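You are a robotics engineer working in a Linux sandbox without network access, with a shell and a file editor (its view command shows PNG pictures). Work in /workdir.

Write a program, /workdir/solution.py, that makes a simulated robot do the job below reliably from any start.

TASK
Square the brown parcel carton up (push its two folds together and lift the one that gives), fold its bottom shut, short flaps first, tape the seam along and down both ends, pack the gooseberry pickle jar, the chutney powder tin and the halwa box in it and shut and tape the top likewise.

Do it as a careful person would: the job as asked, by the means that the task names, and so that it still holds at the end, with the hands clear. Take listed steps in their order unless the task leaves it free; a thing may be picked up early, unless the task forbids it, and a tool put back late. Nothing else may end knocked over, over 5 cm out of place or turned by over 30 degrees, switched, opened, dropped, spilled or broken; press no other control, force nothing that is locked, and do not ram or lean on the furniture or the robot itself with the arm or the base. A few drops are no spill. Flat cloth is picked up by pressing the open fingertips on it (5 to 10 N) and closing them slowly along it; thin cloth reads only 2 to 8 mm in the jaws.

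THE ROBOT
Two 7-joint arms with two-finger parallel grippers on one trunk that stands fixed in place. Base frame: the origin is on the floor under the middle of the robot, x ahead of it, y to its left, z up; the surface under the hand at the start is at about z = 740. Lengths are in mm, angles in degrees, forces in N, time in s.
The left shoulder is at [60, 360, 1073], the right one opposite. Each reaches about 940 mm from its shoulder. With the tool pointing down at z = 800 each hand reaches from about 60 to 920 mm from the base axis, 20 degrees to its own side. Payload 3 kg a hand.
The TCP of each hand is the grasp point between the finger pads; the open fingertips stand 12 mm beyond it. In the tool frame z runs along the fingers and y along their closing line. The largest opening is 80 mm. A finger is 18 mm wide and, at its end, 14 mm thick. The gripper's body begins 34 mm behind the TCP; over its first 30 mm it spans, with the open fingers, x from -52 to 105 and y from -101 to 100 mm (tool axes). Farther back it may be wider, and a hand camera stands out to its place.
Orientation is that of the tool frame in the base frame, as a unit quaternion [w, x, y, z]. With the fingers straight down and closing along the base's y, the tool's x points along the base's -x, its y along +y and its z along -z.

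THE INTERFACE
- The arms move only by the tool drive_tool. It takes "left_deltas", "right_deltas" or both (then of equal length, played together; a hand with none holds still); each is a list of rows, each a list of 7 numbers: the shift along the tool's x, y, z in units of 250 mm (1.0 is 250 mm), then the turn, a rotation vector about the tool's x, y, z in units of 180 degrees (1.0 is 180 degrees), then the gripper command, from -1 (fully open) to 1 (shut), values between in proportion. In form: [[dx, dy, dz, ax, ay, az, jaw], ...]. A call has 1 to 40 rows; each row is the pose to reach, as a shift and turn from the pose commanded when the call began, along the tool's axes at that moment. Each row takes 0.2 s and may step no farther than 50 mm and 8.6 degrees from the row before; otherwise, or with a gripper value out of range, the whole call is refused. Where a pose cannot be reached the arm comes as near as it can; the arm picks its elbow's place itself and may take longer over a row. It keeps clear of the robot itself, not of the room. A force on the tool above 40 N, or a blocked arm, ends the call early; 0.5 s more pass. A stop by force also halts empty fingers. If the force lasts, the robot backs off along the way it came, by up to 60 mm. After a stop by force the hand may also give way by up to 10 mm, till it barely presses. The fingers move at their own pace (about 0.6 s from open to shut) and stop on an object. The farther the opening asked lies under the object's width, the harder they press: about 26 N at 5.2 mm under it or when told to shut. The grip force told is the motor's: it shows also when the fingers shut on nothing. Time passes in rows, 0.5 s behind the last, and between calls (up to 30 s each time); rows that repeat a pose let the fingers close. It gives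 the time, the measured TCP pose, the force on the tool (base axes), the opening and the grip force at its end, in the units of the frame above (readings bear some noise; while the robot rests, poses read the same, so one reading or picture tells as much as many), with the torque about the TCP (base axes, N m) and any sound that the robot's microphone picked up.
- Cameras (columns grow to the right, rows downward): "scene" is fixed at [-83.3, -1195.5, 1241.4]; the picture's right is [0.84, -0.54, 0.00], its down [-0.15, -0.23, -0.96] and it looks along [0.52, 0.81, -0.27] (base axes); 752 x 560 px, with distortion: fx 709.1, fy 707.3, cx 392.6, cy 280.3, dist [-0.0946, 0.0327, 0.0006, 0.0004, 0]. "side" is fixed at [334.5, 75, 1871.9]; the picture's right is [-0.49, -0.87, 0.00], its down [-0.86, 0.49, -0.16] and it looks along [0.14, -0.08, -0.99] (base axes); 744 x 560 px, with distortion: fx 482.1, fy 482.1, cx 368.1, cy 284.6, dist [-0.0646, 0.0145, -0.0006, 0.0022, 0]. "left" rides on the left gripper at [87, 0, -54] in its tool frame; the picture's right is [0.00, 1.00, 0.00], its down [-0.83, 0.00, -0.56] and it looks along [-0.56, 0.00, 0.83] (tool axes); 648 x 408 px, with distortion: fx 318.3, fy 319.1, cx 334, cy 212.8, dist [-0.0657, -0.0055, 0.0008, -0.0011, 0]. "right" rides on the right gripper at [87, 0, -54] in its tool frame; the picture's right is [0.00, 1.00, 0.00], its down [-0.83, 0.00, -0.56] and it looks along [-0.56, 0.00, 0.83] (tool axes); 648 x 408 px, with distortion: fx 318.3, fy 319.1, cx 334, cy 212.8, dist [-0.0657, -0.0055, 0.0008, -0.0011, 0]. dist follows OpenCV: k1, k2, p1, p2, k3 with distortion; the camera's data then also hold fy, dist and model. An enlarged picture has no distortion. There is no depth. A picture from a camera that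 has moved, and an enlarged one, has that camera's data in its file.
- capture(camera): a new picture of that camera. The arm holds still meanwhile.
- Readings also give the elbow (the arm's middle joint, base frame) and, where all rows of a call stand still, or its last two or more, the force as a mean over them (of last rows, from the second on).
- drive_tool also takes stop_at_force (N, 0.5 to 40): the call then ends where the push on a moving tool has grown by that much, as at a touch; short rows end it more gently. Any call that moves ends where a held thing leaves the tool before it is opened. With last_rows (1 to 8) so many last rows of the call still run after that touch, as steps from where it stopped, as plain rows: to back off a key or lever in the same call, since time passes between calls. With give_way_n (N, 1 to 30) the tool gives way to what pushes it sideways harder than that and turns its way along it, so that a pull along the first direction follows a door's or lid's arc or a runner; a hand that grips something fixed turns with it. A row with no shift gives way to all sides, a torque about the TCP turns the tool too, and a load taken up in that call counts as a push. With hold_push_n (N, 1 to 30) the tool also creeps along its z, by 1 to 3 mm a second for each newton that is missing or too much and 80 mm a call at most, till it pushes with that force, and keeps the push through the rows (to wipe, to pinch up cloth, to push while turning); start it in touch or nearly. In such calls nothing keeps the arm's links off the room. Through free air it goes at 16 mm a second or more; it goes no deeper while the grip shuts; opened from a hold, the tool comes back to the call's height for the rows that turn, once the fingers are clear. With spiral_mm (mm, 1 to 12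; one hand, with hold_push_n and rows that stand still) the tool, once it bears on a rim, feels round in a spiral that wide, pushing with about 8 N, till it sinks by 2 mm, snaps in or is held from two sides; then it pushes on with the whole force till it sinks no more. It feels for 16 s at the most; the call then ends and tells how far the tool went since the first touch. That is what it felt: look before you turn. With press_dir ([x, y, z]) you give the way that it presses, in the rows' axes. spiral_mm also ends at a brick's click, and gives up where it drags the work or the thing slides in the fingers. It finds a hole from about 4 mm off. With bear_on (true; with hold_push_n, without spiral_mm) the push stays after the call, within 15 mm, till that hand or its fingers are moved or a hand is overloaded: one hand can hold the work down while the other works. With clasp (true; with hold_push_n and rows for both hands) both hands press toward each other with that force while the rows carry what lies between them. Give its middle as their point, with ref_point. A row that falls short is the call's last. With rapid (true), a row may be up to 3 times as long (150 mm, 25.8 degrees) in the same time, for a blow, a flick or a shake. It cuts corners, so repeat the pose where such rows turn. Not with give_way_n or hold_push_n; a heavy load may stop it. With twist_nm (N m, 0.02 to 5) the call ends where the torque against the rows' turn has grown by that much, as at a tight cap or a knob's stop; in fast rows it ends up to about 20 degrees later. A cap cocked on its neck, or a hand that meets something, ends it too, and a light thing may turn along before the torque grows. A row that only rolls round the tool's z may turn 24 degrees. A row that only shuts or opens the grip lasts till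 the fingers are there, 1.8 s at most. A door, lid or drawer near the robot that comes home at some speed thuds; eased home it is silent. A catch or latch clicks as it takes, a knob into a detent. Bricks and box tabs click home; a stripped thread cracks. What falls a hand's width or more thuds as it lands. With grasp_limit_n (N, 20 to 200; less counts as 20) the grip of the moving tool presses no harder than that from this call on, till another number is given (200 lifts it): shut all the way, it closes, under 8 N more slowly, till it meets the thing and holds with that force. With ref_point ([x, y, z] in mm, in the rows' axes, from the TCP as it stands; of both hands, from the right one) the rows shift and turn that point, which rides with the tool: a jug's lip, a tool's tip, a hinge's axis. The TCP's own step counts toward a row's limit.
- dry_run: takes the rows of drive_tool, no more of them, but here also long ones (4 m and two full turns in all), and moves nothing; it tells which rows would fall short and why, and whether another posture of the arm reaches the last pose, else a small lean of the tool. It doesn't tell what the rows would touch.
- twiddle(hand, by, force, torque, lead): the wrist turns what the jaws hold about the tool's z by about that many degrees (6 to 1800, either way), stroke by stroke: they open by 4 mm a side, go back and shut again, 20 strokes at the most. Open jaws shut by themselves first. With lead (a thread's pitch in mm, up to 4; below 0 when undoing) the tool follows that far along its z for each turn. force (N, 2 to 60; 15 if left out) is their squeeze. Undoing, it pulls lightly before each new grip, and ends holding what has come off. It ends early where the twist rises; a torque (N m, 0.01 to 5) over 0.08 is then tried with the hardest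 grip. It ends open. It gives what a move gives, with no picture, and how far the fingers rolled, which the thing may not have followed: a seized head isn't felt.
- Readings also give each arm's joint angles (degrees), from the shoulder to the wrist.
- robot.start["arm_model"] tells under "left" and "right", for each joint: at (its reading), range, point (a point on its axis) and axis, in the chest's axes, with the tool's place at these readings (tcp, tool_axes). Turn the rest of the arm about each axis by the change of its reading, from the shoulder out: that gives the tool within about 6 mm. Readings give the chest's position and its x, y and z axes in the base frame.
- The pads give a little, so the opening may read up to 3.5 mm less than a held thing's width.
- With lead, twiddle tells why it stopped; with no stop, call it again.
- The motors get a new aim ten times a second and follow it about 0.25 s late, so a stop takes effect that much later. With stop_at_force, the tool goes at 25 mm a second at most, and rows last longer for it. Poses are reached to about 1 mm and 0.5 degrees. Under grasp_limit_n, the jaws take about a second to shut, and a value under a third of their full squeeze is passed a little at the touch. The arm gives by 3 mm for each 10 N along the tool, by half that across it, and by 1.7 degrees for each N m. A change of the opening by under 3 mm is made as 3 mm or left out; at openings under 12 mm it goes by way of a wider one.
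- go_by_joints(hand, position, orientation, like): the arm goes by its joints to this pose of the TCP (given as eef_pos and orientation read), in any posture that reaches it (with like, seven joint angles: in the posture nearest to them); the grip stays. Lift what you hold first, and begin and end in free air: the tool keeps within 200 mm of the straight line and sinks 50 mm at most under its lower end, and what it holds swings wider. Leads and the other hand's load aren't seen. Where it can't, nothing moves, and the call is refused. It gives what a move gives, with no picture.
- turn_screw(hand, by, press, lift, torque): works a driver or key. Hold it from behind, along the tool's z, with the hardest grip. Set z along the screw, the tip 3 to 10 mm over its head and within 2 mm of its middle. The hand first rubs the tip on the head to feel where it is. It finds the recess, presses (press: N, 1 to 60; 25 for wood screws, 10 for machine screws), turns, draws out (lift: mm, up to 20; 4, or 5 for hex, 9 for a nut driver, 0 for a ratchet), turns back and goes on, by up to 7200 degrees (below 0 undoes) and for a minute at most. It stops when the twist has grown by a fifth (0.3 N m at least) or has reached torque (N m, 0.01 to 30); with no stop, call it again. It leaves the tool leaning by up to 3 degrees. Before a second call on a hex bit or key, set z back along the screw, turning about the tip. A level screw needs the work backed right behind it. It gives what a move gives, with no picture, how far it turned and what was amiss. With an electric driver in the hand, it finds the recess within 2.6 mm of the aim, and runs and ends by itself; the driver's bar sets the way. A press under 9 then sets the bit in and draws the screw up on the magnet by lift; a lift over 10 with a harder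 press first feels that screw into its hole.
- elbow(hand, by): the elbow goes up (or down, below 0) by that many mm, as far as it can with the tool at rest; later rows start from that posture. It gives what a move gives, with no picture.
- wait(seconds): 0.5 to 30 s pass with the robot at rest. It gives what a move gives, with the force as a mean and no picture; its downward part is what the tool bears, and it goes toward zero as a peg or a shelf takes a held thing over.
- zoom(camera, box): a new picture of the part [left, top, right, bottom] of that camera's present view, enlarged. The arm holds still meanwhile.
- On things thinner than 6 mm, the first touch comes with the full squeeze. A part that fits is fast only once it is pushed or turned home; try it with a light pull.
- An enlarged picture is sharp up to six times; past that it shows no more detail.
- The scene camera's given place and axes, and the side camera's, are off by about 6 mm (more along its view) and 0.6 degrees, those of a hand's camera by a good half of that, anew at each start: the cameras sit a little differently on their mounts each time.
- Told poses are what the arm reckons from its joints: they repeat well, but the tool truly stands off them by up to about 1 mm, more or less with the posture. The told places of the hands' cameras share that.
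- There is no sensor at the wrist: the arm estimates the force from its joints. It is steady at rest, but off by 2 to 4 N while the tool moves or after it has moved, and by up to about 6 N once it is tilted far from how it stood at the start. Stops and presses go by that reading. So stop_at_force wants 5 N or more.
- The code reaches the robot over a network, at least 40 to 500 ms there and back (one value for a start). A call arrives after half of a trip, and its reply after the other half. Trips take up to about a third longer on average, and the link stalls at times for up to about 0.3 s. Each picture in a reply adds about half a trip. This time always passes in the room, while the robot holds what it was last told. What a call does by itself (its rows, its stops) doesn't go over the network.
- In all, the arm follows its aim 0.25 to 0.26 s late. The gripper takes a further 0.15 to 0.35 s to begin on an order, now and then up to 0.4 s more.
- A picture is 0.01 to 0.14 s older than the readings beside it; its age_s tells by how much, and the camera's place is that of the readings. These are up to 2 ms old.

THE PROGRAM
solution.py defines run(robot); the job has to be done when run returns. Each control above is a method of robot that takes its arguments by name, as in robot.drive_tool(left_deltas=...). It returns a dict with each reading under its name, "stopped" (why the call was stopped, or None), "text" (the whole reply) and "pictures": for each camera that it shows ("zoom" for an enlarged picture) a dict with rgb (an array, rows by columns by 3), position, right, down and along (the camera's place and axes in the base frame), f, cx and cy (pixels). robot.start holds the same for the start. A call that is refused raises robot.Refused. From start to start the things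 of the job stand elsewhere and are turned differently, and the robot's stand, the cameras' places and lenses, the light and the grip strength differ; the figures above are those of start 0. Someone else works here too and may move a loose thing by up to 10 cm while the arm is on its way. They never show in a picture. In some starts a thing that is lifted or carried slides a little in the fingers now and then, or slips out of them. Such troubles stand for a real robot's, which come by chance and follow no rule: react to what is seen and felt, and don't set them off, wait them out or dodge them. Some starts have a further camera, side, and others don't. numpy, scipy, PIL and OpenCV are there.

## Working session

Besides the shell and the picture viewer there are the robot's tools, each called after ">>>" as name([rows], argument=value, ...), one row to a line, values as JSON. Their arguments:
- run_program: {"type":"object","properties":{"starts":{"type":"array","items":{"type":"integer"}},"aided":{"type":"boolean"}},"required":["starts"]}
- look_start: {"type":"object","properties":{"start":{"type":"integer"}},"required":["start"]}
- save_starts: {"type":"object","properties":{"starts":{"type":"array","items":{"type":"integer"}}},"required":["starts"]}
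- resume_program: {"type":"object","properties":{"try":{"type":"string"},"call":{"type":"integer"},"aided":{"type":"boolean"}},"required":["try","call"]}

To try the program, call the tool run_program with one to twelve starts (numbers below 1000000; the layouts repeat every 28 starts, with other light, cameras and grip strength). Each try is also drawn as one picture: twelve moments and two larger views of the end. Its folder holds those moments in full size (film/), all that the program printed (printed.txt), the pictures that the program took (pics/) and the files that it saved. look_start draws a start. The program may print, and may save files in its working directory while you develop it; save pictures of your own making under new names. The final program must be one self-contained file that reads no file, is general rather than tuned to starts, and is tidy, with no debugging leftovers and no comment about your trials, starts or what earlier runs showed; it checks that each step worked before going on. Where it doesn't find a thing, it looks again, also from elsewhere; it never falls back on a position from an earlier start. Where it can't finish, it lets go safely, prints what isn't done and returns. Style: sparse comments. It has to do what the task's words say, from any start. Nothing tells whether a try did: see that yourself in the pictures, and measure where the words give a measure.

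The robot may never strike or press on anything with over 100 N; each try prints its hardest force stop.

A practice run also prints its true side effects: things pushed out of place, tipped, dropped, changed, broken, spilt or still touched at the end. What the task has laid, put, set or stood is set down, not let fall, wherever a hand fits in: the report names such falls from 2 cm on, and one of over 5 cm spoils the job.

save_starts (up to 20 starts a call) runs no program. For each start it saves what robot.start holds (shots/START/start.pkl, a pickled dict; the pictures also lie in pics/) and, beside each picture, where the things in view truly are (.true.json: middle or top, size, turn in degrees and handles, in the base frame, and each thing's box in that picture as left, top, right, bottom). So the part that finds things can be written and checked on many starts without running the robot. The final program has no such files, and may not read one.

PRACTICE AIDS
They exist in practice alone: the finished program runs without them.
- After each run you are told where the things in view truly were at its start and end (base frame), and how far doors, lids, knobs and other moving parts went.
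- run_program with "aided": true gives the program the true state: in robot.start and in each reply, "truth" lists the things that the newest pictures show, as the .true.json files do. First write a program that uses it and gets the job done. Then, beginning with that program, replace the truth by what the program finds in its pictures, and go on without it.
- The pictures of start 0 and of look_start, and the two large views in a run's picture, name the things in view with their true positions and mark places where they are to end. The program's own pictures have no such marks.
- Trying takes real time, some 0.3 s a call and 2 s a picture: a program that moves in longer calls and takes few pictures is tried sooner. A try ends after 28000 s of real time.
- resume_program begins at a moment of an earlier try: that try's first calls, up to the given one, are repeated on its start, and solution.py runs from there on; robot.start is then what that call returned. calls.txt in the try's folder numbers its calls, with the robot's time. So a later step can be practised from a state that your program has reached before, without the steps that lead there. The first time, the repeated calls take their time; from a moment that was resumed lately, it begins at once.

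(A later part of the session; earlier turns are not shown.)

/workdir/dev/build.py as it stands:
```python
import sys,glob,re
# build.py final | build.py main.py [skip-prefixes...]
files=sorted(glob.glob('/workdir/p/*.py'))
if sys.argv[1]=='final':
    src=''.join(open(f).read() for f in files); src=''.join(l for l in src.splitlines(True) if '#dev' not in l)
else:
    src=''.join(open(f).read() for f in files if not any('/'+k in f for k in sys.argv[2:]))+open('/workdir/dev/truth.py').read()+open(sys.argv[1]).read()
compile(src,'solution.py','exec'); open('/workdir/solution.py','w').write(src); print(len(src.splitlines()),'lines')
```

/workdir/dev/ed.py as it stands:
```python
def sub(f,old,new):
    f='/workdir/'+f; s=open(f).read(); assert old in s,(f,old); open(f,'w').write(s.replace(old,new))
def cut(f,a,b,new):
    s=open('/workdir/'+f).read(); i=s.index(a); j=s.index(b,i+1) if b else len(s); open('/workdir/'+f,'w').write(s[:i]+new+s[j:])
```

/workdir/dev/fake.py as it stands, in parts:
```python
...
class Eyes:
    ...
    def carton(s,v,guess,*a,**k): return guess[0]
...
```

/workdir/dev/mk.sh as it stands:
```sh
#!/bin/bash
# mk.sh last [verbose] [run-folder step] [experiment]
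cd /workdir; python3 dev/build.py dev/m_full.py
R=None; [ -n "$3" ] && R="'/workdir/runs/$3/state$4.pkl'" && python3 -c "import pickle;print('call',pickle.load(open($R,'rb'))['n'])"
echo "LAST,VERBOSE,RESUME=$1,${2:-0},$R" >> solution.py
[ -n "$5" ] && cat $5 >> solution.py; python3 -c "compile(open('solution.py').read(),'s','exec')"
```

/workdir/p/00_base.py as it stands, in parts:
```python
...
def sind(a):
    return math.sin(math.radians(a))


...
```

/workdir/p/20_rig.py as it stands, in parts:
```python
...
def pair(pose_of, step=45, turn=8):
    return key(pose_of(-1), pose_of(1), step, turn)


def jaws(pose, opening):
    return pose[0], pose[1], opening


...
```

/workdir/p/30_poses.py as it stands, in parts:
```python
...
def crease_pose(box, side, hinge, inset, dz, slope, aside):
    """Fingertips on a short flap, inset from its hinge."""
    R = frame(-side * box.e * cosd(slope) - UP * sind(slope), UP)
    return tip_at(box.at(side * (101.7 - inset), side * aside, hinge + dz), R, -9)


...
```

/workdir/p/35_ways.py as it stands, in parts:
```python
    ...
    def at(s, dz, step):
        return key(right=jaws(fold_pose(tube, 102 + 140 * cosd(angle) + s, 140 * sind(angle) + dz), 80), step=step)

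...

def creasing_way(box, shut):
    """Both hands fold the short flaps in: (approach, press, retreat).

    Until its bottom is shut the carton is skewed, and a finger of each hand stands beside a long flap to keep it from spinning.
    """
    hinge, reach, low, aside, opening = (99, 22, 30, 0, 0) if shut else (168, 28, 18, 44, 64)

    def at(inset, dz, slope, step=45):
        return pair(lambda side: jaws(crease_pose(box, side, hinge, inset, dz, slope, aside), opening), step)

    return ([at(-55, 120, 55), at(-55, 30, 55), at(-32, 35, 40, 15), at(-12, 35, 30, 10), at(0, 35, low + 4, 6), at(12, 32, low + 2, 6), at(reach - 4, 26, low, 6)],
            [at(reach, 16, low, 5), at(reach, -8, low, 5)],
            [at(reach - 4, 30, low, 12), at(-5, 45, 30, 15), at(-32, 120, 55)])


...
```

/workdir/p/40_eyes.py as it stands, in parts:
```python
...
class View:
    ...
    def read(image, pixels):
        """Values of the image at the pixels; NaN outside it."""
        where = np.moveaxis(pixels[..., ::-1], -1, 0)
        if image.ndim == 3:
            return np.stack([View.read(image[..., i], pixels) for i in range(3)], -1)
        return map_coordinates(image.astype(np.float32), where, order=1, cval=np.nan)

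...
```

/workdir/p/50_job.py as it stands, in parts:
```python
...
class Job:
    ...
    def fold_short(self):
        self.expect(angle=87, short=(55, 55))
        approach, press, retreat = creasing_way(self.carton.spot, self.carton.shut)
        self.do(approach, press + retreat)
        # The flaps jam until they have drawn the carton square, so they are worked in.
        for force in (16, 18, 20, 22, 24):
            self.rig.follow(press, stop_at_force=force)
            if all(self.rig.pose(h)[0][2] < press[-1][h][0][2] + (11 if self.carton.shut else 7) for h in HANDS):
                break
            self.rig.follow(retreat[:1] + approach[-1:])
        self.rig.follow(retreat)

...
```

```bash
cd /workdir; export OMP_NUM_THREADS=1; python3 - <<'E'
exec(open('dev/ed.py').read())
f='p/35_ways.py'
sub(f,"def creasing_way(box, shut):","def creasing_way(box, shut, angles=(0, 0)):")
cut(f,"    def at(inset, dz, slope, step=45):","            [at(reach, 16",'''    def at(inset, dz, slope, step=45, aslant=0):
        return pair(lambda side: jaws(crease_pose(box, side, hinge, inset + aslant * sind(min(0, angles[side > 0])), dz, slope, aside), opening), step)

    return ([at(-32, 120, 55, 45, 70), at(-32, 35, 37, 45, 70), at(-12, 35, 30, 10), at(0, 35, low + 4, 6), at(12, 32, low + 2, 6), at(reach - 4, 26, low, 6)],
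''')
sub('p/50_job.py',"creasing_way(self.carton.spot, self.carton.shut)","creasing_way(self.carton.spot, self.carton.shut, self.carton.short)")
E
time python3 dev/fake.py
```

```text
0: flat(438.7,-8.5,277.0) -> (455.0,10.0,256.0) work(520.0,-110.0,230.4) edge 288
1: flat(391.9,-189.4,267.0) -> (455.0,-160.0,262.0) work(460.0,-130.0,238.0) edge 250
   8 stand the carton o L  14 R  36 gap  21 room  76 jumps        999  [ 290. -176.  977.][ 300. -700. 1216.]
  15 tape the top       L  14 R   7 gap  17 room   7 jumps r      228  [ 423. -189.  877.][ 501.  -64. 1033.]
2: flat(589.4,-202.4,293.0) -> (515.0,-160.0,270.0) work(540.0,-170.0,228.8) edge 392
   7 turn the carton ov L  10 R  14 gap  84 room   8 jumps        999  
  11 pack the gooseberr L  42 R  49 gap 115 room   8 jumps        999  
3: flat(571.2,-184.4,329.0) -> (530.0,-120.0,270.0) work(490.0,-130.0,233.5) edge 356
4: flat(632.0,-99.8,287.0) -> (605.0,-50.0,262.0) work(520.0,-80.0,230.4) edge 388
  11 pack the gooseberr L  28 R  47 gap  99 room   8 jumps        999  
  15 tape the top       L  29 R  12 gap  17 room  54 jumps [o14]ll[o13]rrr  256  [ 475. -134.  877.][ 570.  -20. 1033.]
5: flat(623.9,-68.4,267.0) -> (470.0,-40.0,262.0) work(520.0,-130.0,230.4) edge 388
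  15 tape the top       L  34 R  13 gap  17 room  81 jumps [o13]ll[o13]rrr  263  [ 475. -184.  877.][ 570.  -70. 1033.]
6: flat(477.8,-137.7,264.0) -> (515.0,-160.0,262.0) work(500.0,-160.0,236.0) edge 292
7: flat(638.0,-56.2,271.0) -> (620.0,-70.0,270.0) work(520.0,-110.0,234.4) edge 400
8: flat(590.0,-10.0,270.0) -> (590.0,-10.0,270.0) work(540.0,-90.0,228.8) edge 408
9: flat(548.3,-78.2,280.0) -> (545.0,-80.0,270.0) work(530.0,-130.0,229.6) edge 392
10: flat(584.7,-77.5,322.0) -> (590.0,-80.0,270.0) work(520.0,-130.0,230.4) edge 396
  15 tape the top       L  34 R  13 gap  17 room  54 jumps [o14]ll[o13]rr  263  [ 475. -184.  877.][ 570.  -70. 1033.]
11: flat(547.2,-85.4,281.0) -> (545.0,-50.0,270.0) work(520.0,-70.0,230.4) edge 396
12: flat(528.2,-242.8,238.0) -> (455.0,-180.0,262.0) work(470.0,-170.0,236.5) edge 305
   7 turn the carton ov L  24 R   5 gap  85 room  -7 jumps        999  
13: flat(657.1,-116.6,297.0) -> (590.0,-90.0,270.0) work(570.0,-140.0,227.0) edge 444
  11 pack the gooseberr L  37 R  53 gap 116 room   8 jumps        999  
14: flat(540.0,-210.0,270.0) -> (500.0,-170.0,270.0) work(510.0,-160.0,235.2) edge 360
15: flat(590.0,-60.0,270.0) -> (590.0,-60.0,270.0) work(530.0,-70.0,229.6) edge 396
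16: flat(525.3,-205.2,280.0) -> (515.0,-140.0,270.0) work(490.0,-130.0,233.5) edge 340
17: flat(558.0,-127.4,272.0) -> (558.0,-127.4,272.0) work(520.0,-130.0,234.4) edge 404
18: flat(540.0,-110.0,270.0) -> (540.0,-110.0,270.0) work(490.0,-100.0,233.5) edge 356
19: flat(697.2,-31.6,259.0) -> (620.0,-20.0,262.0) work(590.0,-110.0,226.0) edge 508
  15 tape the top       L  27 R  22 gap  17 room  55 jumps l[o14]l[o14]rr  270  [ 541. -160.  877.][ 644.  -54. 1033.]
20: flat(648.4,-151.2,299.0) -> (620.0,-100.0,270.0) work(580.0,-110.0,226.5) edge 448
21: flat(490.0,-10.0,270.0) -> (490.0,-10.0,270.0) work(540.0,-70.0,228.8) edge 312
   5 fold the long bott L  -3 R  49 gap   7 room  98 jumps        999  [518. -51. 912.][565. -92. 970.]
  12 pack the chutney p L  28 R  51 gap  72 room  55 jumps [l37j7]l[l30j7]ll  326  
22: flat(503.8,-124.9,283.0) -> (455.0,-130.0,256.0) work(540.0,-150.0,224.8) edge 344
23: flat(540.0,-160.0,270.0) -> (470.0,-170.0,270.0) work(540.0,-150.0,228.8) edge 356
24: flat(687.8,-136.1,257.0) -> (530.0,-150.0,262.0) work(570.0,-130.0,227.0) edge 448
   7 turn the carton ov L  26 R  17 gap  28 room  31 jumps        999  [595. -47. 897.][ 531. -272.  897.]
25: flat(637.9,-185.6,273.0) -> (590.0,-110.0,270.0) work(580.0,-120.0,226.5) edge 440
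26: flat(690.0,-160.0,270.0) -> (530.0,-170.0,270.0) work(550.0,-170.0,228.0) edge 484
   7 turn the carton ov L  24 R  13 gap  68 room   4 jumps [l23j2]l  176  
  10 pack the halwa box L  14 R  50 gap  68 room   6 jumps        999  
27: flat(491.0,2.6,272.0) -> (470.0,-20.0,270.0) work(520.0,-110.0,230.4) edge 356
real	5m10.731s
user	10m15.884s
sys	0m0.162s
```

```bash
cd /workdir; dev/mk.sh 99 0; echo "NOTES=0" >> solution.py
```

```text
1915 lines
```

>>> run_program(starts=[57,68,77,62,58,80], aided=true)

```text
start 57: the program ran to its end; ended at 711 s after 303 calls; force stops 0; side effects: none; picture: runs/103_start57/film.png
truly, at the start (base frame, mm): brown parcel carton middle [392.0, -189.0, 742.0], turned -93.0 degrees; gooseberry pickle jar middle [596.0, 6.0, 782.0], turned -1.0 degrees; brown parcel carton inside top [347.0, -187.0, 813.0], turned -93.0 degrees; chutney powder tin middle [597.0, 96.0, 783.0], turned -1.0 degrees; halwa box middle [598.0, 186.0, 778.0], turned -1.0 degrees; brown parcel carton back top flap middle [472.0, -332.0, 751.0], turned to 0.0 degrees (shut 90.0, open 0.0); brown parcel carton right top flap middle [466.0, -362.0, 744.0], turned to -0.0 degrees (shut 90.0, open 0.0); blue tape gun middle [460.0, -538.0, 769.0], turned 10.0 degrees; brown parcel carton back wall middle [385.0, -328.0, 751.0], turned to 178.0 degrees (shut 90.0, open 0.0); brown parcel carton right wall middle [384.0, -359.0, 744.0], turned to 2.0 degrees (shut 90.0, open 0.0); carton leaflet middle [758.0, -527.0, 873.0], turned -97.0 degrees; brown parcel carton front top flap middle [478.0, -192.0, 742.0], turned to 0.0 degrees (shut 90.0, open 0.0); brown parcel carton right bottom flap middle [302.0, -355.0, 744.0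], turned to -0.0 degrees (shut 90.0, open 0.0); brown parcel carton back bottom flap middle [299.0, -324.0, 751.0], turned to 0.0 degrees (shut 90.0, open 0.0); brown parcel carton left top flap middle [475.0, -162.0, 748.0], turned to 0.0 degrees (shut 90.0, open 0.0); food board middle [597.0, 96.0, 744.0], turned -1.0 degrees
truly, at the end (base frame, mm): brown parcel carton middle [522.0, -172.0, 792.0], turned -121.0 degrees; gooseberry pickle jar middle [422.0, -185.0, 781.0], turned 39.0 degrees; brown parcel carton inside top [460.0, -136.0, 748.0], turned -121.0 degrees; chutney powder tin middle [498.0, -93.0, 782.0], turned 179.0 degrees; halwa box middle [459.0, -142.0, 777.0], turned -59.0 degrees; brown parcel carton left top flap middle [494.0, -82.0, 839.0], turned to 89.7 degrees (shut 90.0, open 0.0); brown parcel carton right top flap middle [424.0, -195.0, 839.0], turned to 89.7 degrees (shut 90.0, open 0.0); brown parcel carton left wall middle [511.0, -51.0, 792.0], turned to 87.2 degrees (shut 90.0, open 0.0); brown parcel carton right wall middle [407.0, -226.0, 792.0], turned to 87.2 degrees (shut 90.0, open 0.0); brown parcel carton front top flap middle [491.0, -154.0, 843.0], turned to 90.1 degrees (shut 90.0, open 0.0); brown parcel carton back top flap middle [426.0, -123.0, 843.0], turned to 90.1 degrees (shut 90.0, open 0.0); food board middle [597.0, 96.0, 744.0], turned -1.0 degrees; brown parcel carton left bottom flap middle [494.0, -82.0, 745.0], turned to 89.7 degrees (shut 90.0, open 0.0); brown parcel carton right bottom flap middle [424.0, -195.0, 745.0], turned to 89.7 degrees (shut 90.0, open 0.0); brown parcel carton back wall middle [395.0, -105.0, 792.0], turned to 92.8 degrees (shut 90.0, open 0.0); yellow school t-shirt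 middle [779.0, -80.0, 775.0], its own corners (two of the hem, then the upper outer ends) [[698.0, -75.0, 742.0], [774.0, -57.0, 741.0], [795.0, -178.0, 741.0], [718.0, -7.0, 743.0]], the middle of its top edge [871.0, -133.0, 742.0], 17% lying open
truly, parts that move: brown parcel carton back top flap turns from 90 (shut) to 0 (open) degrees: 0 at the start, -71.1 to 90.1 on the way, 90.1 at the end; brown parcel carton right top flap turns from 90 (shut) to 0 (open) degrees: -0 at the start, -0 to 89.7 on the way, 89.7 at the end; brown parcel carton back wall turns from 90 (shut) to 0 (open) degrees: 178 at the start, 84.7 to 178 on the way, 92.8 at the end; brown parcel carton right wall turns from 90 (shut) to 0 (open) degrees: 2 at the start, 2 to 95.3 on the way, 87.2 at the end; brown parcel carton front top flap turns from 90 (shut) to 0 (open) degrees: 0 at the start, -71.6 to 90.1 on the way, 90.1 at the end; brown parcel carton right bottom flap turns from 90 (shut) to 0 (open) degrees: -0 at the start, -0 to 105 on the way, 89.7 at the end; brown parcel carton back bottom flap turns from 90 (shut) to 0 (open) degrees: 0 at the start, -4.5 to 90.2 on the way, 90 at the end; brown parcel carton left top flap turns from 90 (shut) to 0 (open) degrees: 0 at the start, 0 to 89.7 on the way, 89.7 at the end

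start 68: the program ran to its end; ended at 746 s after 327 calls; force stops 1, the hardest at 44 N; side effects: none; picture: runs/103_start68/film.png
truly, at the start (base frame, mm): brown parcel carton middle [528.0, -242.0, 742.0], turned -122.0 degrees; gooseberry pickle jar middle [618.0, -25.0, 782.0], turned 38.0 degrees; brown parcel carton inside top [490.0, -219.0, 813.0], turned -122.0 degrees; chutney powder tin middle [563.0, 47.0, 783.0], turned 38.0 degrees; halwa box middle [508.0, 118.0, 778.0], turned 38.0 degrees; brown parcel carton back wall middle [454.0, -361.0, 751.0], turned to 178.0 degrees (shut 90.0, open 0.0); brown parcel carton back top flap middle [528.0, -407.0, 751.0], turned to 0.0 degrees (shut 90.0, open 0.0); brown parcel carton right top flap middle [509.0, -430.0, 744.0], turned to -0.0 degrees (shut 90.0, open 0.0); brown parcel carton right wall middle [438.0, -387.0, 744.0], turned to 2.0 degrees (shut 90.0, open 0.0); food board middle [563.0, 47.0, 744.0], turned 38.0 degrees; brown parcel carton back bottom flap middle [381.0, -316.0, 751.0], turned to 0.0 degrees (shut 90.0, open 0.0); brown parcel carton right bottom flap middle [368.0, -344.0, 744.0], turned to -0.0 degrees (shut 90.0, open 0.0); blue tape gun middle [513.0, -588.0, 769.0], turned 9.0 degrees; brown parcel carton front top flap middle [601.0, -287.0, 742.0], turned to 0.0 degrees (shut 90.0, open 0.0); brown parcel carton left top flap middle [614.0, -260.0, 748.0], turned to 0.0 degrees (shut 90.0, open 0.0); brown parcel carton left wall middle [543.0, -216.0, 748.0], turned to 2.0 degrees (shut 90.0, open 0.0)
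truly, at the end (base frame, mm): brown parcel carton middle [533.0, -206.0, 792.0], turned -123.0 degrees; gooseberry pickle jar middle [428.0, -214.0, 781.0], turned 55.0 degrees; brown parcel carton inside top [473.0, -167.0, 748.0], turned -123.0 degrees; chutney powder tin middle [516.0, -126.0, 782.0], turned 42.0 degrees; brown parcel carton left top flap middle [509.0, -115.0, 839.0], turned to 90.0 degrees (shut 90.0, open 0.0); brown parcel carton right top flap middle [433.0, -224.0, 839.0], turned to 90.0 degrees (shut 90.0, open 0.0); brown parcel carton left wall middle [527.0, -85.0, 792.0], turned to 87.2 degrees (shut 90.0, open 0.0); brown parcel carton right wall middle [415.0, -255.0, 792.0], turned to 87.2 degrees (shut 90.0, open 0.0); brown parcel carton front top flap middle [503.0, -187.0, 843.0], turned to 90.3 degrees (shut 90.0, open 0.0); brown parcel carton back top flap middle [439.0, -153.0, 843.0], turned to 90.2 degrees (shut 90.0, open 0.0); food board middle [566.0, 49.0, 744.0], turned 39.0 degrees; brown parcel carton left bottom flap middle [509.0, -115.0, 745.0], turned to 89.7 degrees (shut 90.0, open 0.0); brown parcel carton back wall middle [409.0, -133.0, 792.0], turned to 92.8 degrees (shut 90.0, open 0.0); brown parcel carton front bottom flap middle [503.0, -187.0, 742.0], turned to 90.0 degrees (shut 90.0, open 0.0); brown parcel carton back bottom flap middle [439.0, -153.0, 742.0], turned to 90.0 degrees (shut 90.0, open 0.0); yellow school t-shirt middle [829.0, -130.0, 775.0], its own corners (two of the hem, then the upper outer ends) [[748.0, -125.0, 742.0], [824.0, -107.0, 741.0], [845.0, -228.0, 741.0], [768.0, -57.0, 743.0]], the middle of its top edge [921.0, -183.0, 742.0], 17% lying open
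truly, parts that move: brown parcel carton back wall turns from 90 (shut) to 0 (open) degrees: 178 at the start, 84.6 to 178 on the way, 92.8 at the end; brown parcel carton back top flap turns from 90 (shut) to 0 (open) degrees: 0 at the start, -73.3 to 90.2 on the way, 90.2 at the end; brown parcel carton right top flap turns from 90 (shut) to 0 (open) degrees: -0 at the start, -0 to 90 on the way, 90 at the end; brown parcel carton right wall turns from 90 (shut) to 0 (open) degrees: 2 at the start, 2 to 95.4 on the way, 87.2 at the end; brown parcel carton back bottom flap turns from 90 (shut) to 0 (open) degrees: 0 at the start, -1.8 to 90.3 on the way, 90 at the end; brown parcel carton right bottom flap turns from 90 (shut) to 0 (open) degrees: -0 at the start, -0 to 105.9 on the way, 89.7 at the end; brown parcel carton front top flap turns from 90 (shut) to 0 (open) degrees: 0 at the start, -72.4 to 90.3 on the way, 90.3 at the end; brown parcel carton left top flap turns from 90 (shut) to 0 (open) degrees: 0 at the start, -0.1 to 91.5 on the way, 90 at the end
solution.py:1787: RuntimeWarning: Mean of empty slice.
  R=Rotation.align_vectors(Q-Q.mean(0),P-P.mean(0))[0].as_matrix()
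  ret = ret.dtype.type(ret / rcount)

start 77: the program ran to its end; ended at 648 s after 265 calls; force stops 0; side effects: none; picture: runs/103_start77/film.png
truly, at the start (base frame, mm): brown parcel carton middle [490.0, -10.0, 742.0], turned -90.0 degrees; gooseberry pickle jar middle [606.0, 249.0, 782.0], turned 59.0 degrees; brown parcel carton inside top [445.0, -10.0, 813.0], turned -90.0 degrees; chutney powder tin middle [529.0, 295.0, 783.0], turned 59.0 degrees; halwa box middle [452.0, 341.0, 778.0], turned 59.0 degrees; food board middle [529.0, 295.0, 744.0], turned 59.0 degrees; brown parcel carton back bottom flap middle [404.0, -150.0, 751.0], turned to 0.0 degrees (shut 90.0, open 0.0); brown parcel carton front bottom flap middle [404.0, -10.0, 742.0], turned to 0.0 degrees (shut 90.0, open 0.0); brown parcel carton left bottom flap middle [408.0, 20.0, 748.0], turned to 0.0 degrees (shut 90.0, open 0.0); brown parcel carton back wall middle [490.0, -150.0, 751.0], turned to 178.0 degrees (shut 90.0, open 0.0); brown parcel carton left wall middle [490.0, 20.0, 748.0], turned to 2.0 degrees (shut 90.0, open 0.0); brown parcel carton right bottom flap middle [408.0, -180.0, 744.0], turned to -0.0 degrees (shut 90.0, open 0.0); brown parcel carton left top flap middle [572.0, 20.0, 748.0], turned to 0.0 degrees (shut 90.0, open 0.0); brown parcel carton back top flap middle [576.0, -150.0, 751.0], turned to 0.0 degrees (shut 90.0, open 0.0); brown parcel carton front top flap middle [576.0, -10.0, 742.0], turned to 0.0 degrees (shut 90.0, open 0.0); blue tape gun middle [520.0, -380.0, 769.0], turned 10.0 degrees
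truly, at the end (base frame, mm): brown parcel carton middle [565.0, -153.0, 792.0], turned -128.0 degrees; gooseberry pickle jar middle [459.0, -148.0, 781.0], turned 48.0 degrees; brown parcel carton inside top [509.0, -108.0, 748.0], turned -128.0 degrees; chutney powder tin middle [553.0, -65.0, 782.0], turned 132.0 degrees; halwa box middle [506.0, -109.0, 777.0], turned 113.0 degrees; brown parcel carton right top flap middle [465.0, -162.0, 839.0], turned to 89.9 degrees (shut 90.0, open 0.0); brown parcel carton left top flap middle [549.0, -60.0, 839.0], turned to 89.9 degrees (shut 90.0, open 0.0); brown parcel carton right wall middle [444.0, -191.0, 792.0], turned to 87.2 degrees (shut 90.0, open 0.0); brown parcel carton left wall middle [570.0, -31.0, 792.0], turned to 87.2 degrees (shut 90.0, open 0.0); brown parcel carton back top flap middle [476.0, -91.0, 843.0], turned to 90.2 degrees (shut 90.0, open 0.0); brown parcel carton front top flap middle [537.0, -131.0, 843.0], turned to 90.3 degrees (shut 90.0, open 0.0); yellow school t-shirt middle [829.0, 70.0, 775.0], its own corners (two of the hem, then the upper outer ends) [[748.0, 75.0, 742.0], [824.0, 93.0, 741.0], [845.0, -28.0, 741.0], [768.0, 143.0, 743.0]], the middle of its top edge [921.0, 17.0, 742.0], 17% lying open; brown parcel carton left bottom flap middle [549.0, -60.0, 745.0], turned to 89.7 degrees (shut 90.0, open 0.0); brown parcel carton back wall middle [448.0, -69.0, 792.0], turned to 92.8 degrees (shut 90.0, open 0.0); blue tape gun middle [519.0, -381.0, 769.0], turned 10.0 degrees; brown parcel carton back bottom flap middle [476.0, -91.0, 742.0], turned to 90.0 degrees (shut 90.0, open 0.0)
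truly, parts that move: brown parcel carton back bottom flap turns from 90 (shut) to 0 (open) degrees: 0 at the start, -6.7 to 90.3 on the way, 90 at the end; brown parcel carton front bottom flap turns from 90 (shut) to 0 (open) degrees: 0 at the start, -2.3 to 90.3 on the way, 90 at the end; brown parcel carton left bottom flap turns from 90 (shut) to 0 (open) degrees: 0 at the start, 0 to 105.5 on the way, 89.7 at the end; brown parcel carton back wall turns from 90 (shut) to 0 (open) degrees: 178 at the start, 84.2 to 178 on the way, 92.8 at the end; brown parcel carton left wall turns from 90 (shut) to 0 (open) degrees: 2 at the start, 2 to 95.8 on the way, 87.2 at the end; brown parcel carton right bottom flap turns from 90 (shut) to 0 (open) degrees: -0 at the start, -0 to 105.6 on the way, 89.7 at the end; brown parcel carton left top flap turns from 90 (shut) to 0 (open) degrees: 0 at the start, -0.4 to 107.3 on the way, 89.9 at the end; brown parcel carton back top flap turns from 90 (shut) to 0 (open) degrees: 0 at the start, -72.5 to 90.2 on the way, 90.2 at the end

start 62: the program ran to its end; ended at 800 s after 323 calls; force stops 0; side effects: none; picture: runs/103_start62/film.png
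truly, at the start (base frame, mm): brown parcel carton middle [477.0, -138.0, 742.0], turned -96.0 degrees; gooseberry pickle jar middle [562.0, 189.0, 782.0], turned 139.0 degrees; brown parcel carton inside top [433.0, -133.0, 813.0], turned -96.0 degrees; chutney powder tin middle [503.0, 121.0, 783.0], turned 139.0 degrees; halwa box middle [444.0, 52.0, 778.0], turned 139.0 degrees; food board middle [503.0, 121.0, 744.0], turned 139.0 degrees; brown parcel carton back top flap middle [549.0, -286.0, 751.0], turned to 0.0 degrees (shut 90.0, open 0.0); brown parcel carton right top flap middle [542.0, -316.0, 744.0], turned to -0.0 degrees (shut 90.0, open 0.0); brown parcel carton back wall middle [463.0, -277.0, 751.0], turned to 178.0 degrees (shut 90.0, open 0.0); brown parcel carton right wall middle [460.0, -307.0, 744.0], turned to 2.0 degrees (shut 90.0, open 0.0); brown parcel carton front top flap middle [563.0, -147.0, 742.0], turned to 0.0 degrees (shut 90.0, open 0.0); brown parcel carton left top flap middle [562.0, -116.0, 748.0], turned to 0.0 degrees (shut 90.0, open 0.0); brown parcel carton back bottom flap middle [377.0, -268.0, 751.0], turned to 0.0 degrees (shut 90.0, open 0.0); blue tape gun middle [494.0, -535.0, 769.0], turned 19.0 degrees; brown parcel carton right bottom flap middle [378.0, -299.0, 744.0], turned to -0.0 degrees (shut 90.0, open 0.0); brown parcel carton left wall middle [480.0, -108.0, 748.0], turned to 2.0 degrees (shut 90.0, open 0.0)
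truly, at the end (base frame, mm): brown parcel carton middle [559.0, -199.0, 792.0], turned -122.0 degrees; brown parcel carton inside top [498.0, -161.0, 748.0], turned -122.0 degrees; halwa box middle [498.0, -163.0, 777.0], turned 119.0 degrees; brown parcel carton right top flap middle [460.0, -219.0, 839.0], turned to 89.8 degrees (shut 90.0, open 0.0); brown parcel carton left top flap middle [533.0, -109.0, 839.0], turned to 89.8 degrees (shut 90.0, open 0.0); brown parcel carton right wall middle [442.0, -250.0, 792.0], turned to 87.2 degrees (shut 90.0, open 0.0); brown parcel carton left wall middle [551.0, -78.0, 792.0], turned to 87.2 degrees (shut 90.0, open 0.0); brown parcel carton back top flap middle [464.0, -147.0, 843.0], turned to 90.1 degrees (shut 90.0, open 0.0); brown parcel carton front top flap middle [529.0, -180.0, 843.0], turned to 90.1 degrees (shut 90.0, open 0.0); brown parcel carton left bottom flap middle [533.0, -109.0, 745.0], turned to 89.7 degrees (shut 90.0, open 0.0); food board middle [503.0, 121.0, 744.0], turned 139.0 degrees; brown parcel carton back wall middle [434.0, -128.0, 792.0], turned to 92.8 degrees (shut 90.0, open 0.0); blue tape gun middle [491.0, -536.0, 769.0], turned 18.0 degrees; yellow school t-shirt middle [829.0, -80.0, 775.0], its own corners (two of the hem, then the upper outer ends) [[748.0, -75.0, 742.0], [824.0, -57.0, 741.0], [845.0, -178.0, 741.0], [768.0, -7.0, 743.0]], the middle of its top edge [921.0, -133.0, 742.0], 17% lying open; brown parcel carton back bottom flap middle [464.0, -147.0, 742.0], turned to 90.0 degrees (shut 90.0, open 0.0); brown parcel carton front bottom flap middle [529.0, -180.0, 742.0], turned to 90.0 degrees (shut 90.0, open 0.0)
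truly, parts that move: brown parcel carton back top flap turns from 90 (shut) to 0 (open) degrees: 0 at the start, -73.5 to 90.3 on the way, 90.1 at the end; brown parcel carton right top flap turns from 90 (shut) to 0 (open) degrees: -0 at the start, -0 to 108.4 on the way, 89.8 at the end; brown parcel carton back wall turns from 90 (shut) to 0 (open) degrees: 178 at the start, 84.4 to 178 on the way, 92.8 at the end; brown parcel carton right wall turns from 90 (shut) to 0 (open) degrees: 2 at the start, 2 to 95.6 on the way, 87.2 at the end; brown parcel carton front top flap turns from 90 (shut) to 0 (open) degrees: 0 at the start, -70 to 90.3 on the way, 90.1 at the end; brown parcel carton left top flap turns from 90 (shut) to 0 (open) degrees: 0 at the start, -0.1 to 107.6 on the way, 89.8 at the end; brown parcel carton back bottom flap turns from 90 (shut) to 0 (open) degrees: 0 at the start, -1.9 to 90.3 on the way, 90 at the end; brown parcel carton right bottom flap turns from 90 (shut) to 0 (open) degrees: -0 at the start, -0.1 to 105.8 on the way, 89.7 at the end

start 58: the program ran to its end; ended at 748 s after 316 calls; force stops 0; side effects: none; picture: runs/103_start58/film.png
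truly, at the start (base frame, mm): brown parcel carton middle [589.0, -202.0, 742.0], turned -67.0 degrees; gooseberry pickle jar middle [614.0, 47.0, 782.0], turned -39.0 degrees; brown parcel carton inside top [548.0, -220.0, 813.0], turned -67.0 degrees; chutney powder tin middle [671.0, 117.0, 783.0], turned -39.0 degrees; halwa box middle [728.0, 187.0, 778.0], turned -39.0 degrees; brown parcel carton back wall middle [644.0, -330.0, 751.0], turned to 178.0 degrees (shut 90.0, open 0.0); brown parcel carton back bottom flap middle [565.0, -365.0, 751.0], turned to 0.0 degrees (shut 90.0, open 0.0); brown parcel carton right wall middle [656.0, -358.0, 744.0], turned to 2.0 degrees (shut 90.0, open 0.0); brown parcel carton right bottom flap middle [580.0, -391.0, 744.0], turned to -0.0 degrees (shut 90.0, open 0.0); brown parcel carton back top flap middle [723.0, -296.0, 751.0], turned to 0.0 degrees (shut 90.0, open 0.0); brown parcel carton right top flap middle [732.0, -325.0, 744.0], turned to -0.0 degrees (shut 90.0, open 0.0); brown parcel carton front bottom flap middle [509.0, -236.0, 742.0], turned to 0.0 degrees (shut 90.0, open 0.0); brown parcel carton left wall middle [577.0, -174.0, 748.0], turned to 2.0 degrees (shut 90.0, open 0.0); brown parcel carton left bottom flap middle [501.0, -207.0, 748.0], turned to 0.0 degrees (shut 90.0, open 0.0); brown parcel carton front top flap middle [668.0, -168.0, 742.0], turned to 0.0 degrees (shut 90.0, open 0.0); brown parcel carton left top flap middle [652.0, -142.0, 748.0], turned to 0.0 degrees (shut 90.0, open 0.0)
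truly, at the end (base frame, mm): brown parcel carton middle [583.0, -217.0, 792.0], turned -129.0 degrees; gooseberry pickle jar middle [478.0, -212.0, 781.0], turned -48.0 degrees; brown parcel carton inside top [527.0, -172.0, 748.0], turned -129.0 degrees; chutney powder tin middle [571.0, -133.0, 782.0], turned 92.0 degrees; halwa box middle [524.0, -177.0, 777.0], turned -67.0 degrees; brown parcel carton left top flap middle [568.0, -124.0, 839.0], turned to 89.7 degrees (shut 90.0, open 0.0); brown parcel carton right top flap middle [483.0, -226.0, 839.0], turned to 89.7 degrees (shut 90.0, open 0.0); brown parcel carton left wall middle [589.0, -95.0, 792.0], turned to 87.2 degrees (shut 90.0, open 0.0); brown parcel carton right wall middle [462.0, -254.0, 792.0], turned to 87.2 degrees (shut 90.0, open 0.0); brown parcel carton front top flap middle [556.0, -195.0, 843.0], turned to 90.0 degrees (shut 90.0, open 0.0); brown parcel carton back top flap middle [495.0, -155.0, 843.0], turned to 90.0 degrees (shut 90.0, open 0.0); food board middle [671.0, 117.0, 744.0], turned -39.0 degrees; brown parcel carton left bottom flap middle [568.0, -124.0, 745.0], turned to 89.7 degrees (shut 90.0, open 0.0); brown parcel carton back wall middle [467.0, -133.0, 792.0], turned to 92.8 degrees (shut 90.0, open 0.0); brown parcel carton front bottom flap middle [556.0, -195.0, 742.0], turned to 90.0 degrees (shut 90.0, open 0.0); brown parcel carton back bottom flap middle [495.0, -155.0, 742.0], turned to 90.0 degrees (shut 90.0, open 0.0)
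truly, parts that move: brown parcel carton back wall turns from 90 (shut) to 0 (open) degrees: 178 at the start, 84.9 to 178 on the way, 92.8 at the end; brown parcel carton back bottom flap turns from 90 (shut) to 0 (open) degrees: 0 at the start, -1.8 to 90 on the way, 90 at the end; brown parcel carton right wall turns from 90 (shut) to 0 (open) degrees: 2 at the start, 2 to 95.2 on the way, 87.2 at the end; brown parcel carton right bottom flap turns from 90 (shut) to 0 (open) degrees: -0 at the start, -0.2 to 103.2 on the way, 89.7 at the end; brown parcel carton back top flap turns from 90 (shut) to 0 (open) degrees: 0 at the start, -73.6 to 90.1 on the way, 90 at the end; brown parcel carton right top flap turns from 90 (shut) to 0 (open) degrees: -0 at the start, -0 to 108.3 on the way, 89.7 at the end; brown parcel carton front bottom flap turns from 90 (shut) to 0 (open) degrees: 0 at the start, -1.5 to 90 on the way, 90 at the end; brown parcel carton left wall turns from 90 (shut) to 0 (open) degrees: 2 at the start, 2 to 95.1 on the way, 87.2 at the end

start 80: the program ran to its end; ended at 780 s after 336 calls; force stops 0; side effects: parcel halwa was dropped, not set down; halwa box was let fall 7 cm into its place; picture: runs/103_start80/film.png
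truly, at the start (base frame, mm): brown parcel carton middle [688.0, -136.0, 742.0], turned -103.0 degrees; gooseberry pickle jar middle [632.0, 260.0, 782.0], turned 158.0 degrees; brown parcel carton inside top [644.0, -126.0, 813.0], turned -103.0 degrees; chutney powder tin middle [599.0, 177.0, 783.0], turned 158.0 degrees; halwa box middle [566.0, 93.0, 778.0], turned 158.0 degrees; brown parcel carton back bottom flap middle [573.0, -254.0, 751.0], turned to 0.0 degrees (shut 90.0, open 0.0); brown parcel carton right bottom flap middle [570.0, -284.0, 744.0], turned to -0.0 degrees (shut 90.0, open 0.0); brown parcel carton back wall middle [657.0, -273.0, 751.0], turned to 178.0 degrees (shut 90.0, open 0.0); brown parcel carton front bottom flap middle [603.0, -117.0, 742.0], turned to 0.0 degrees (shut 90.0, open 0.0); brown parcel carton left bottom flap middle [614.0, -89.0, 748.0], turned to 0.0 degrees (shut 90.0, open 0.0); food board middle [599.0, 177.0, 744.0], turned 158.0 degrees; brown parcel carton back top flap middle [742.0, -291.0, 751.0], turned to 0.0 degrees (shut 90.0, open 0.0); brown parcel carton left wall middle [694.0, -107.0, 748.0], turned to 2.0 degrees (shut 90.0, open 0.0); blue tape gun middle [662.0, -506.0, 769.0], turned -5.0 degrees; brown parcel carton front top flap middle [772.0, -155.0, 742.0], turned to 0.0 degrees (shut 90.0, open 0.0); brown parcel carton left top flap middle [775.0, -124.0, 748.0], turned to 0.0 degrees (shut 90.0, open 0.0)
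truly, at the end (base frame, mm): brown parcel carton middle [634.0, -195.0, 792.0], turned -136.0 degrees; gooseberry pickle jar middle [532.0, -177.0, 781.0], turned 161.0 degrees; brown parcel carton inside top [584.0, -143.0, 748.0], turned -136.0 degrees; chutney powder tin middle [632.0, -110.0, 782.0], turned 162.0 degrees; halwa box middle [574.0, -122.0, 776.0], turned 114.0 degrees; brown parcel carton left top flap middle [631.0, -101.0, 839.0], turned to 89.7 degrees (shut 90.0, open 0.0); brown parcel carton right top flap middle [533.0, -190.0, 839.0], turned to 89.7 degrees (shut 90.0, open 0.0); brown parcel carton left wall middle [656.0, -75.0, 792.0], turned to 87.2 degrees (shut 90.0, open 0.0); brown parcel carton right wall middle [508.0, -215.0, 792.0], turned to 87.2 degrees (shut 90.0, open 0.0); brown parcel carton front top flap middle [609.0, -169.0, 843.0], turned to 90.0 degrees (shut 90.0, open 0.0); brown parcel carton back top flap middle [555.0, -121.0, 843.0], turned to 90.0 degrees (shut 90.0, open 0.0); brown parcel carton left bottom flap middle [631.0, -101.0, 745.0], turned to 89.7 degrees (shut 90.0, open 0.0); brown parcel carton back wall middle [530.0, -96.0, 792.0], turned to 92.8 degrees (shut 90.0, open 0.0); yellow school t-shirt middle [979.0, -30.0, 775.0], its own corners (two of the hem, then the upper outer ends) [[898.0, -25.0, 742.0], [974.0, -7.0, 741.0], [995.0, -128.0, 741.0], [918.0, 43.0, 743.0]], the middle of its top edge [1071.0, -83.0, 742.0], 17% lying open; brown parcel carton front bottom flap middle [609.0, -169.0, 742.0], turned to 90.0 degrees (shut 90.0, open 0.0); food board middle [599.0, 177.0, 744.0], turned 158.0 degrees
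truly, parts that move: brown parcel carton back bottom flap turns from 90 (shut) to 0 (open) degrees: 0 at the start, -4.9 to 90 on the way, 90 at the end; brown parcel carton right bottom flap turns from 90 (shut) to 0 (open) degrees: -0 at the start, -0 to 104.5 on the way, 89.7 at the end; brown parcel carton back wall turns from 90 (shut) to 0 (open) degrees: 178 at the start, 85.6 to 178 on the way, 92.8 at the end; brown parcel carton front bottom flap turns from 90 (shut) to 0 (open) degrees: 0 at the start, -1.8 to 90 on the way, 90 at the end; brown parcel carton left bottom flap turns from 90 (shut) to 0 (open) degrees: 0 at the start, 0 to 105.5 on the way, 89.7 at the end; brown parcel carton back top flap turns from 90 (shut) to 0 (open) degrees: 0 at the start, -73 to 90 on the way, 90 at the end; brown parcel carton left wall turns from 90 (shut) to 0 (open) degrees: 2 at the start, 2 to 94.4 on the way, 87.2 at the end; brown parcel carton front top flap turns from 90 (shut) to 0 (open) degrees: 0 at the start, -72.8 to 90.3 on the way, 90 at the end
```

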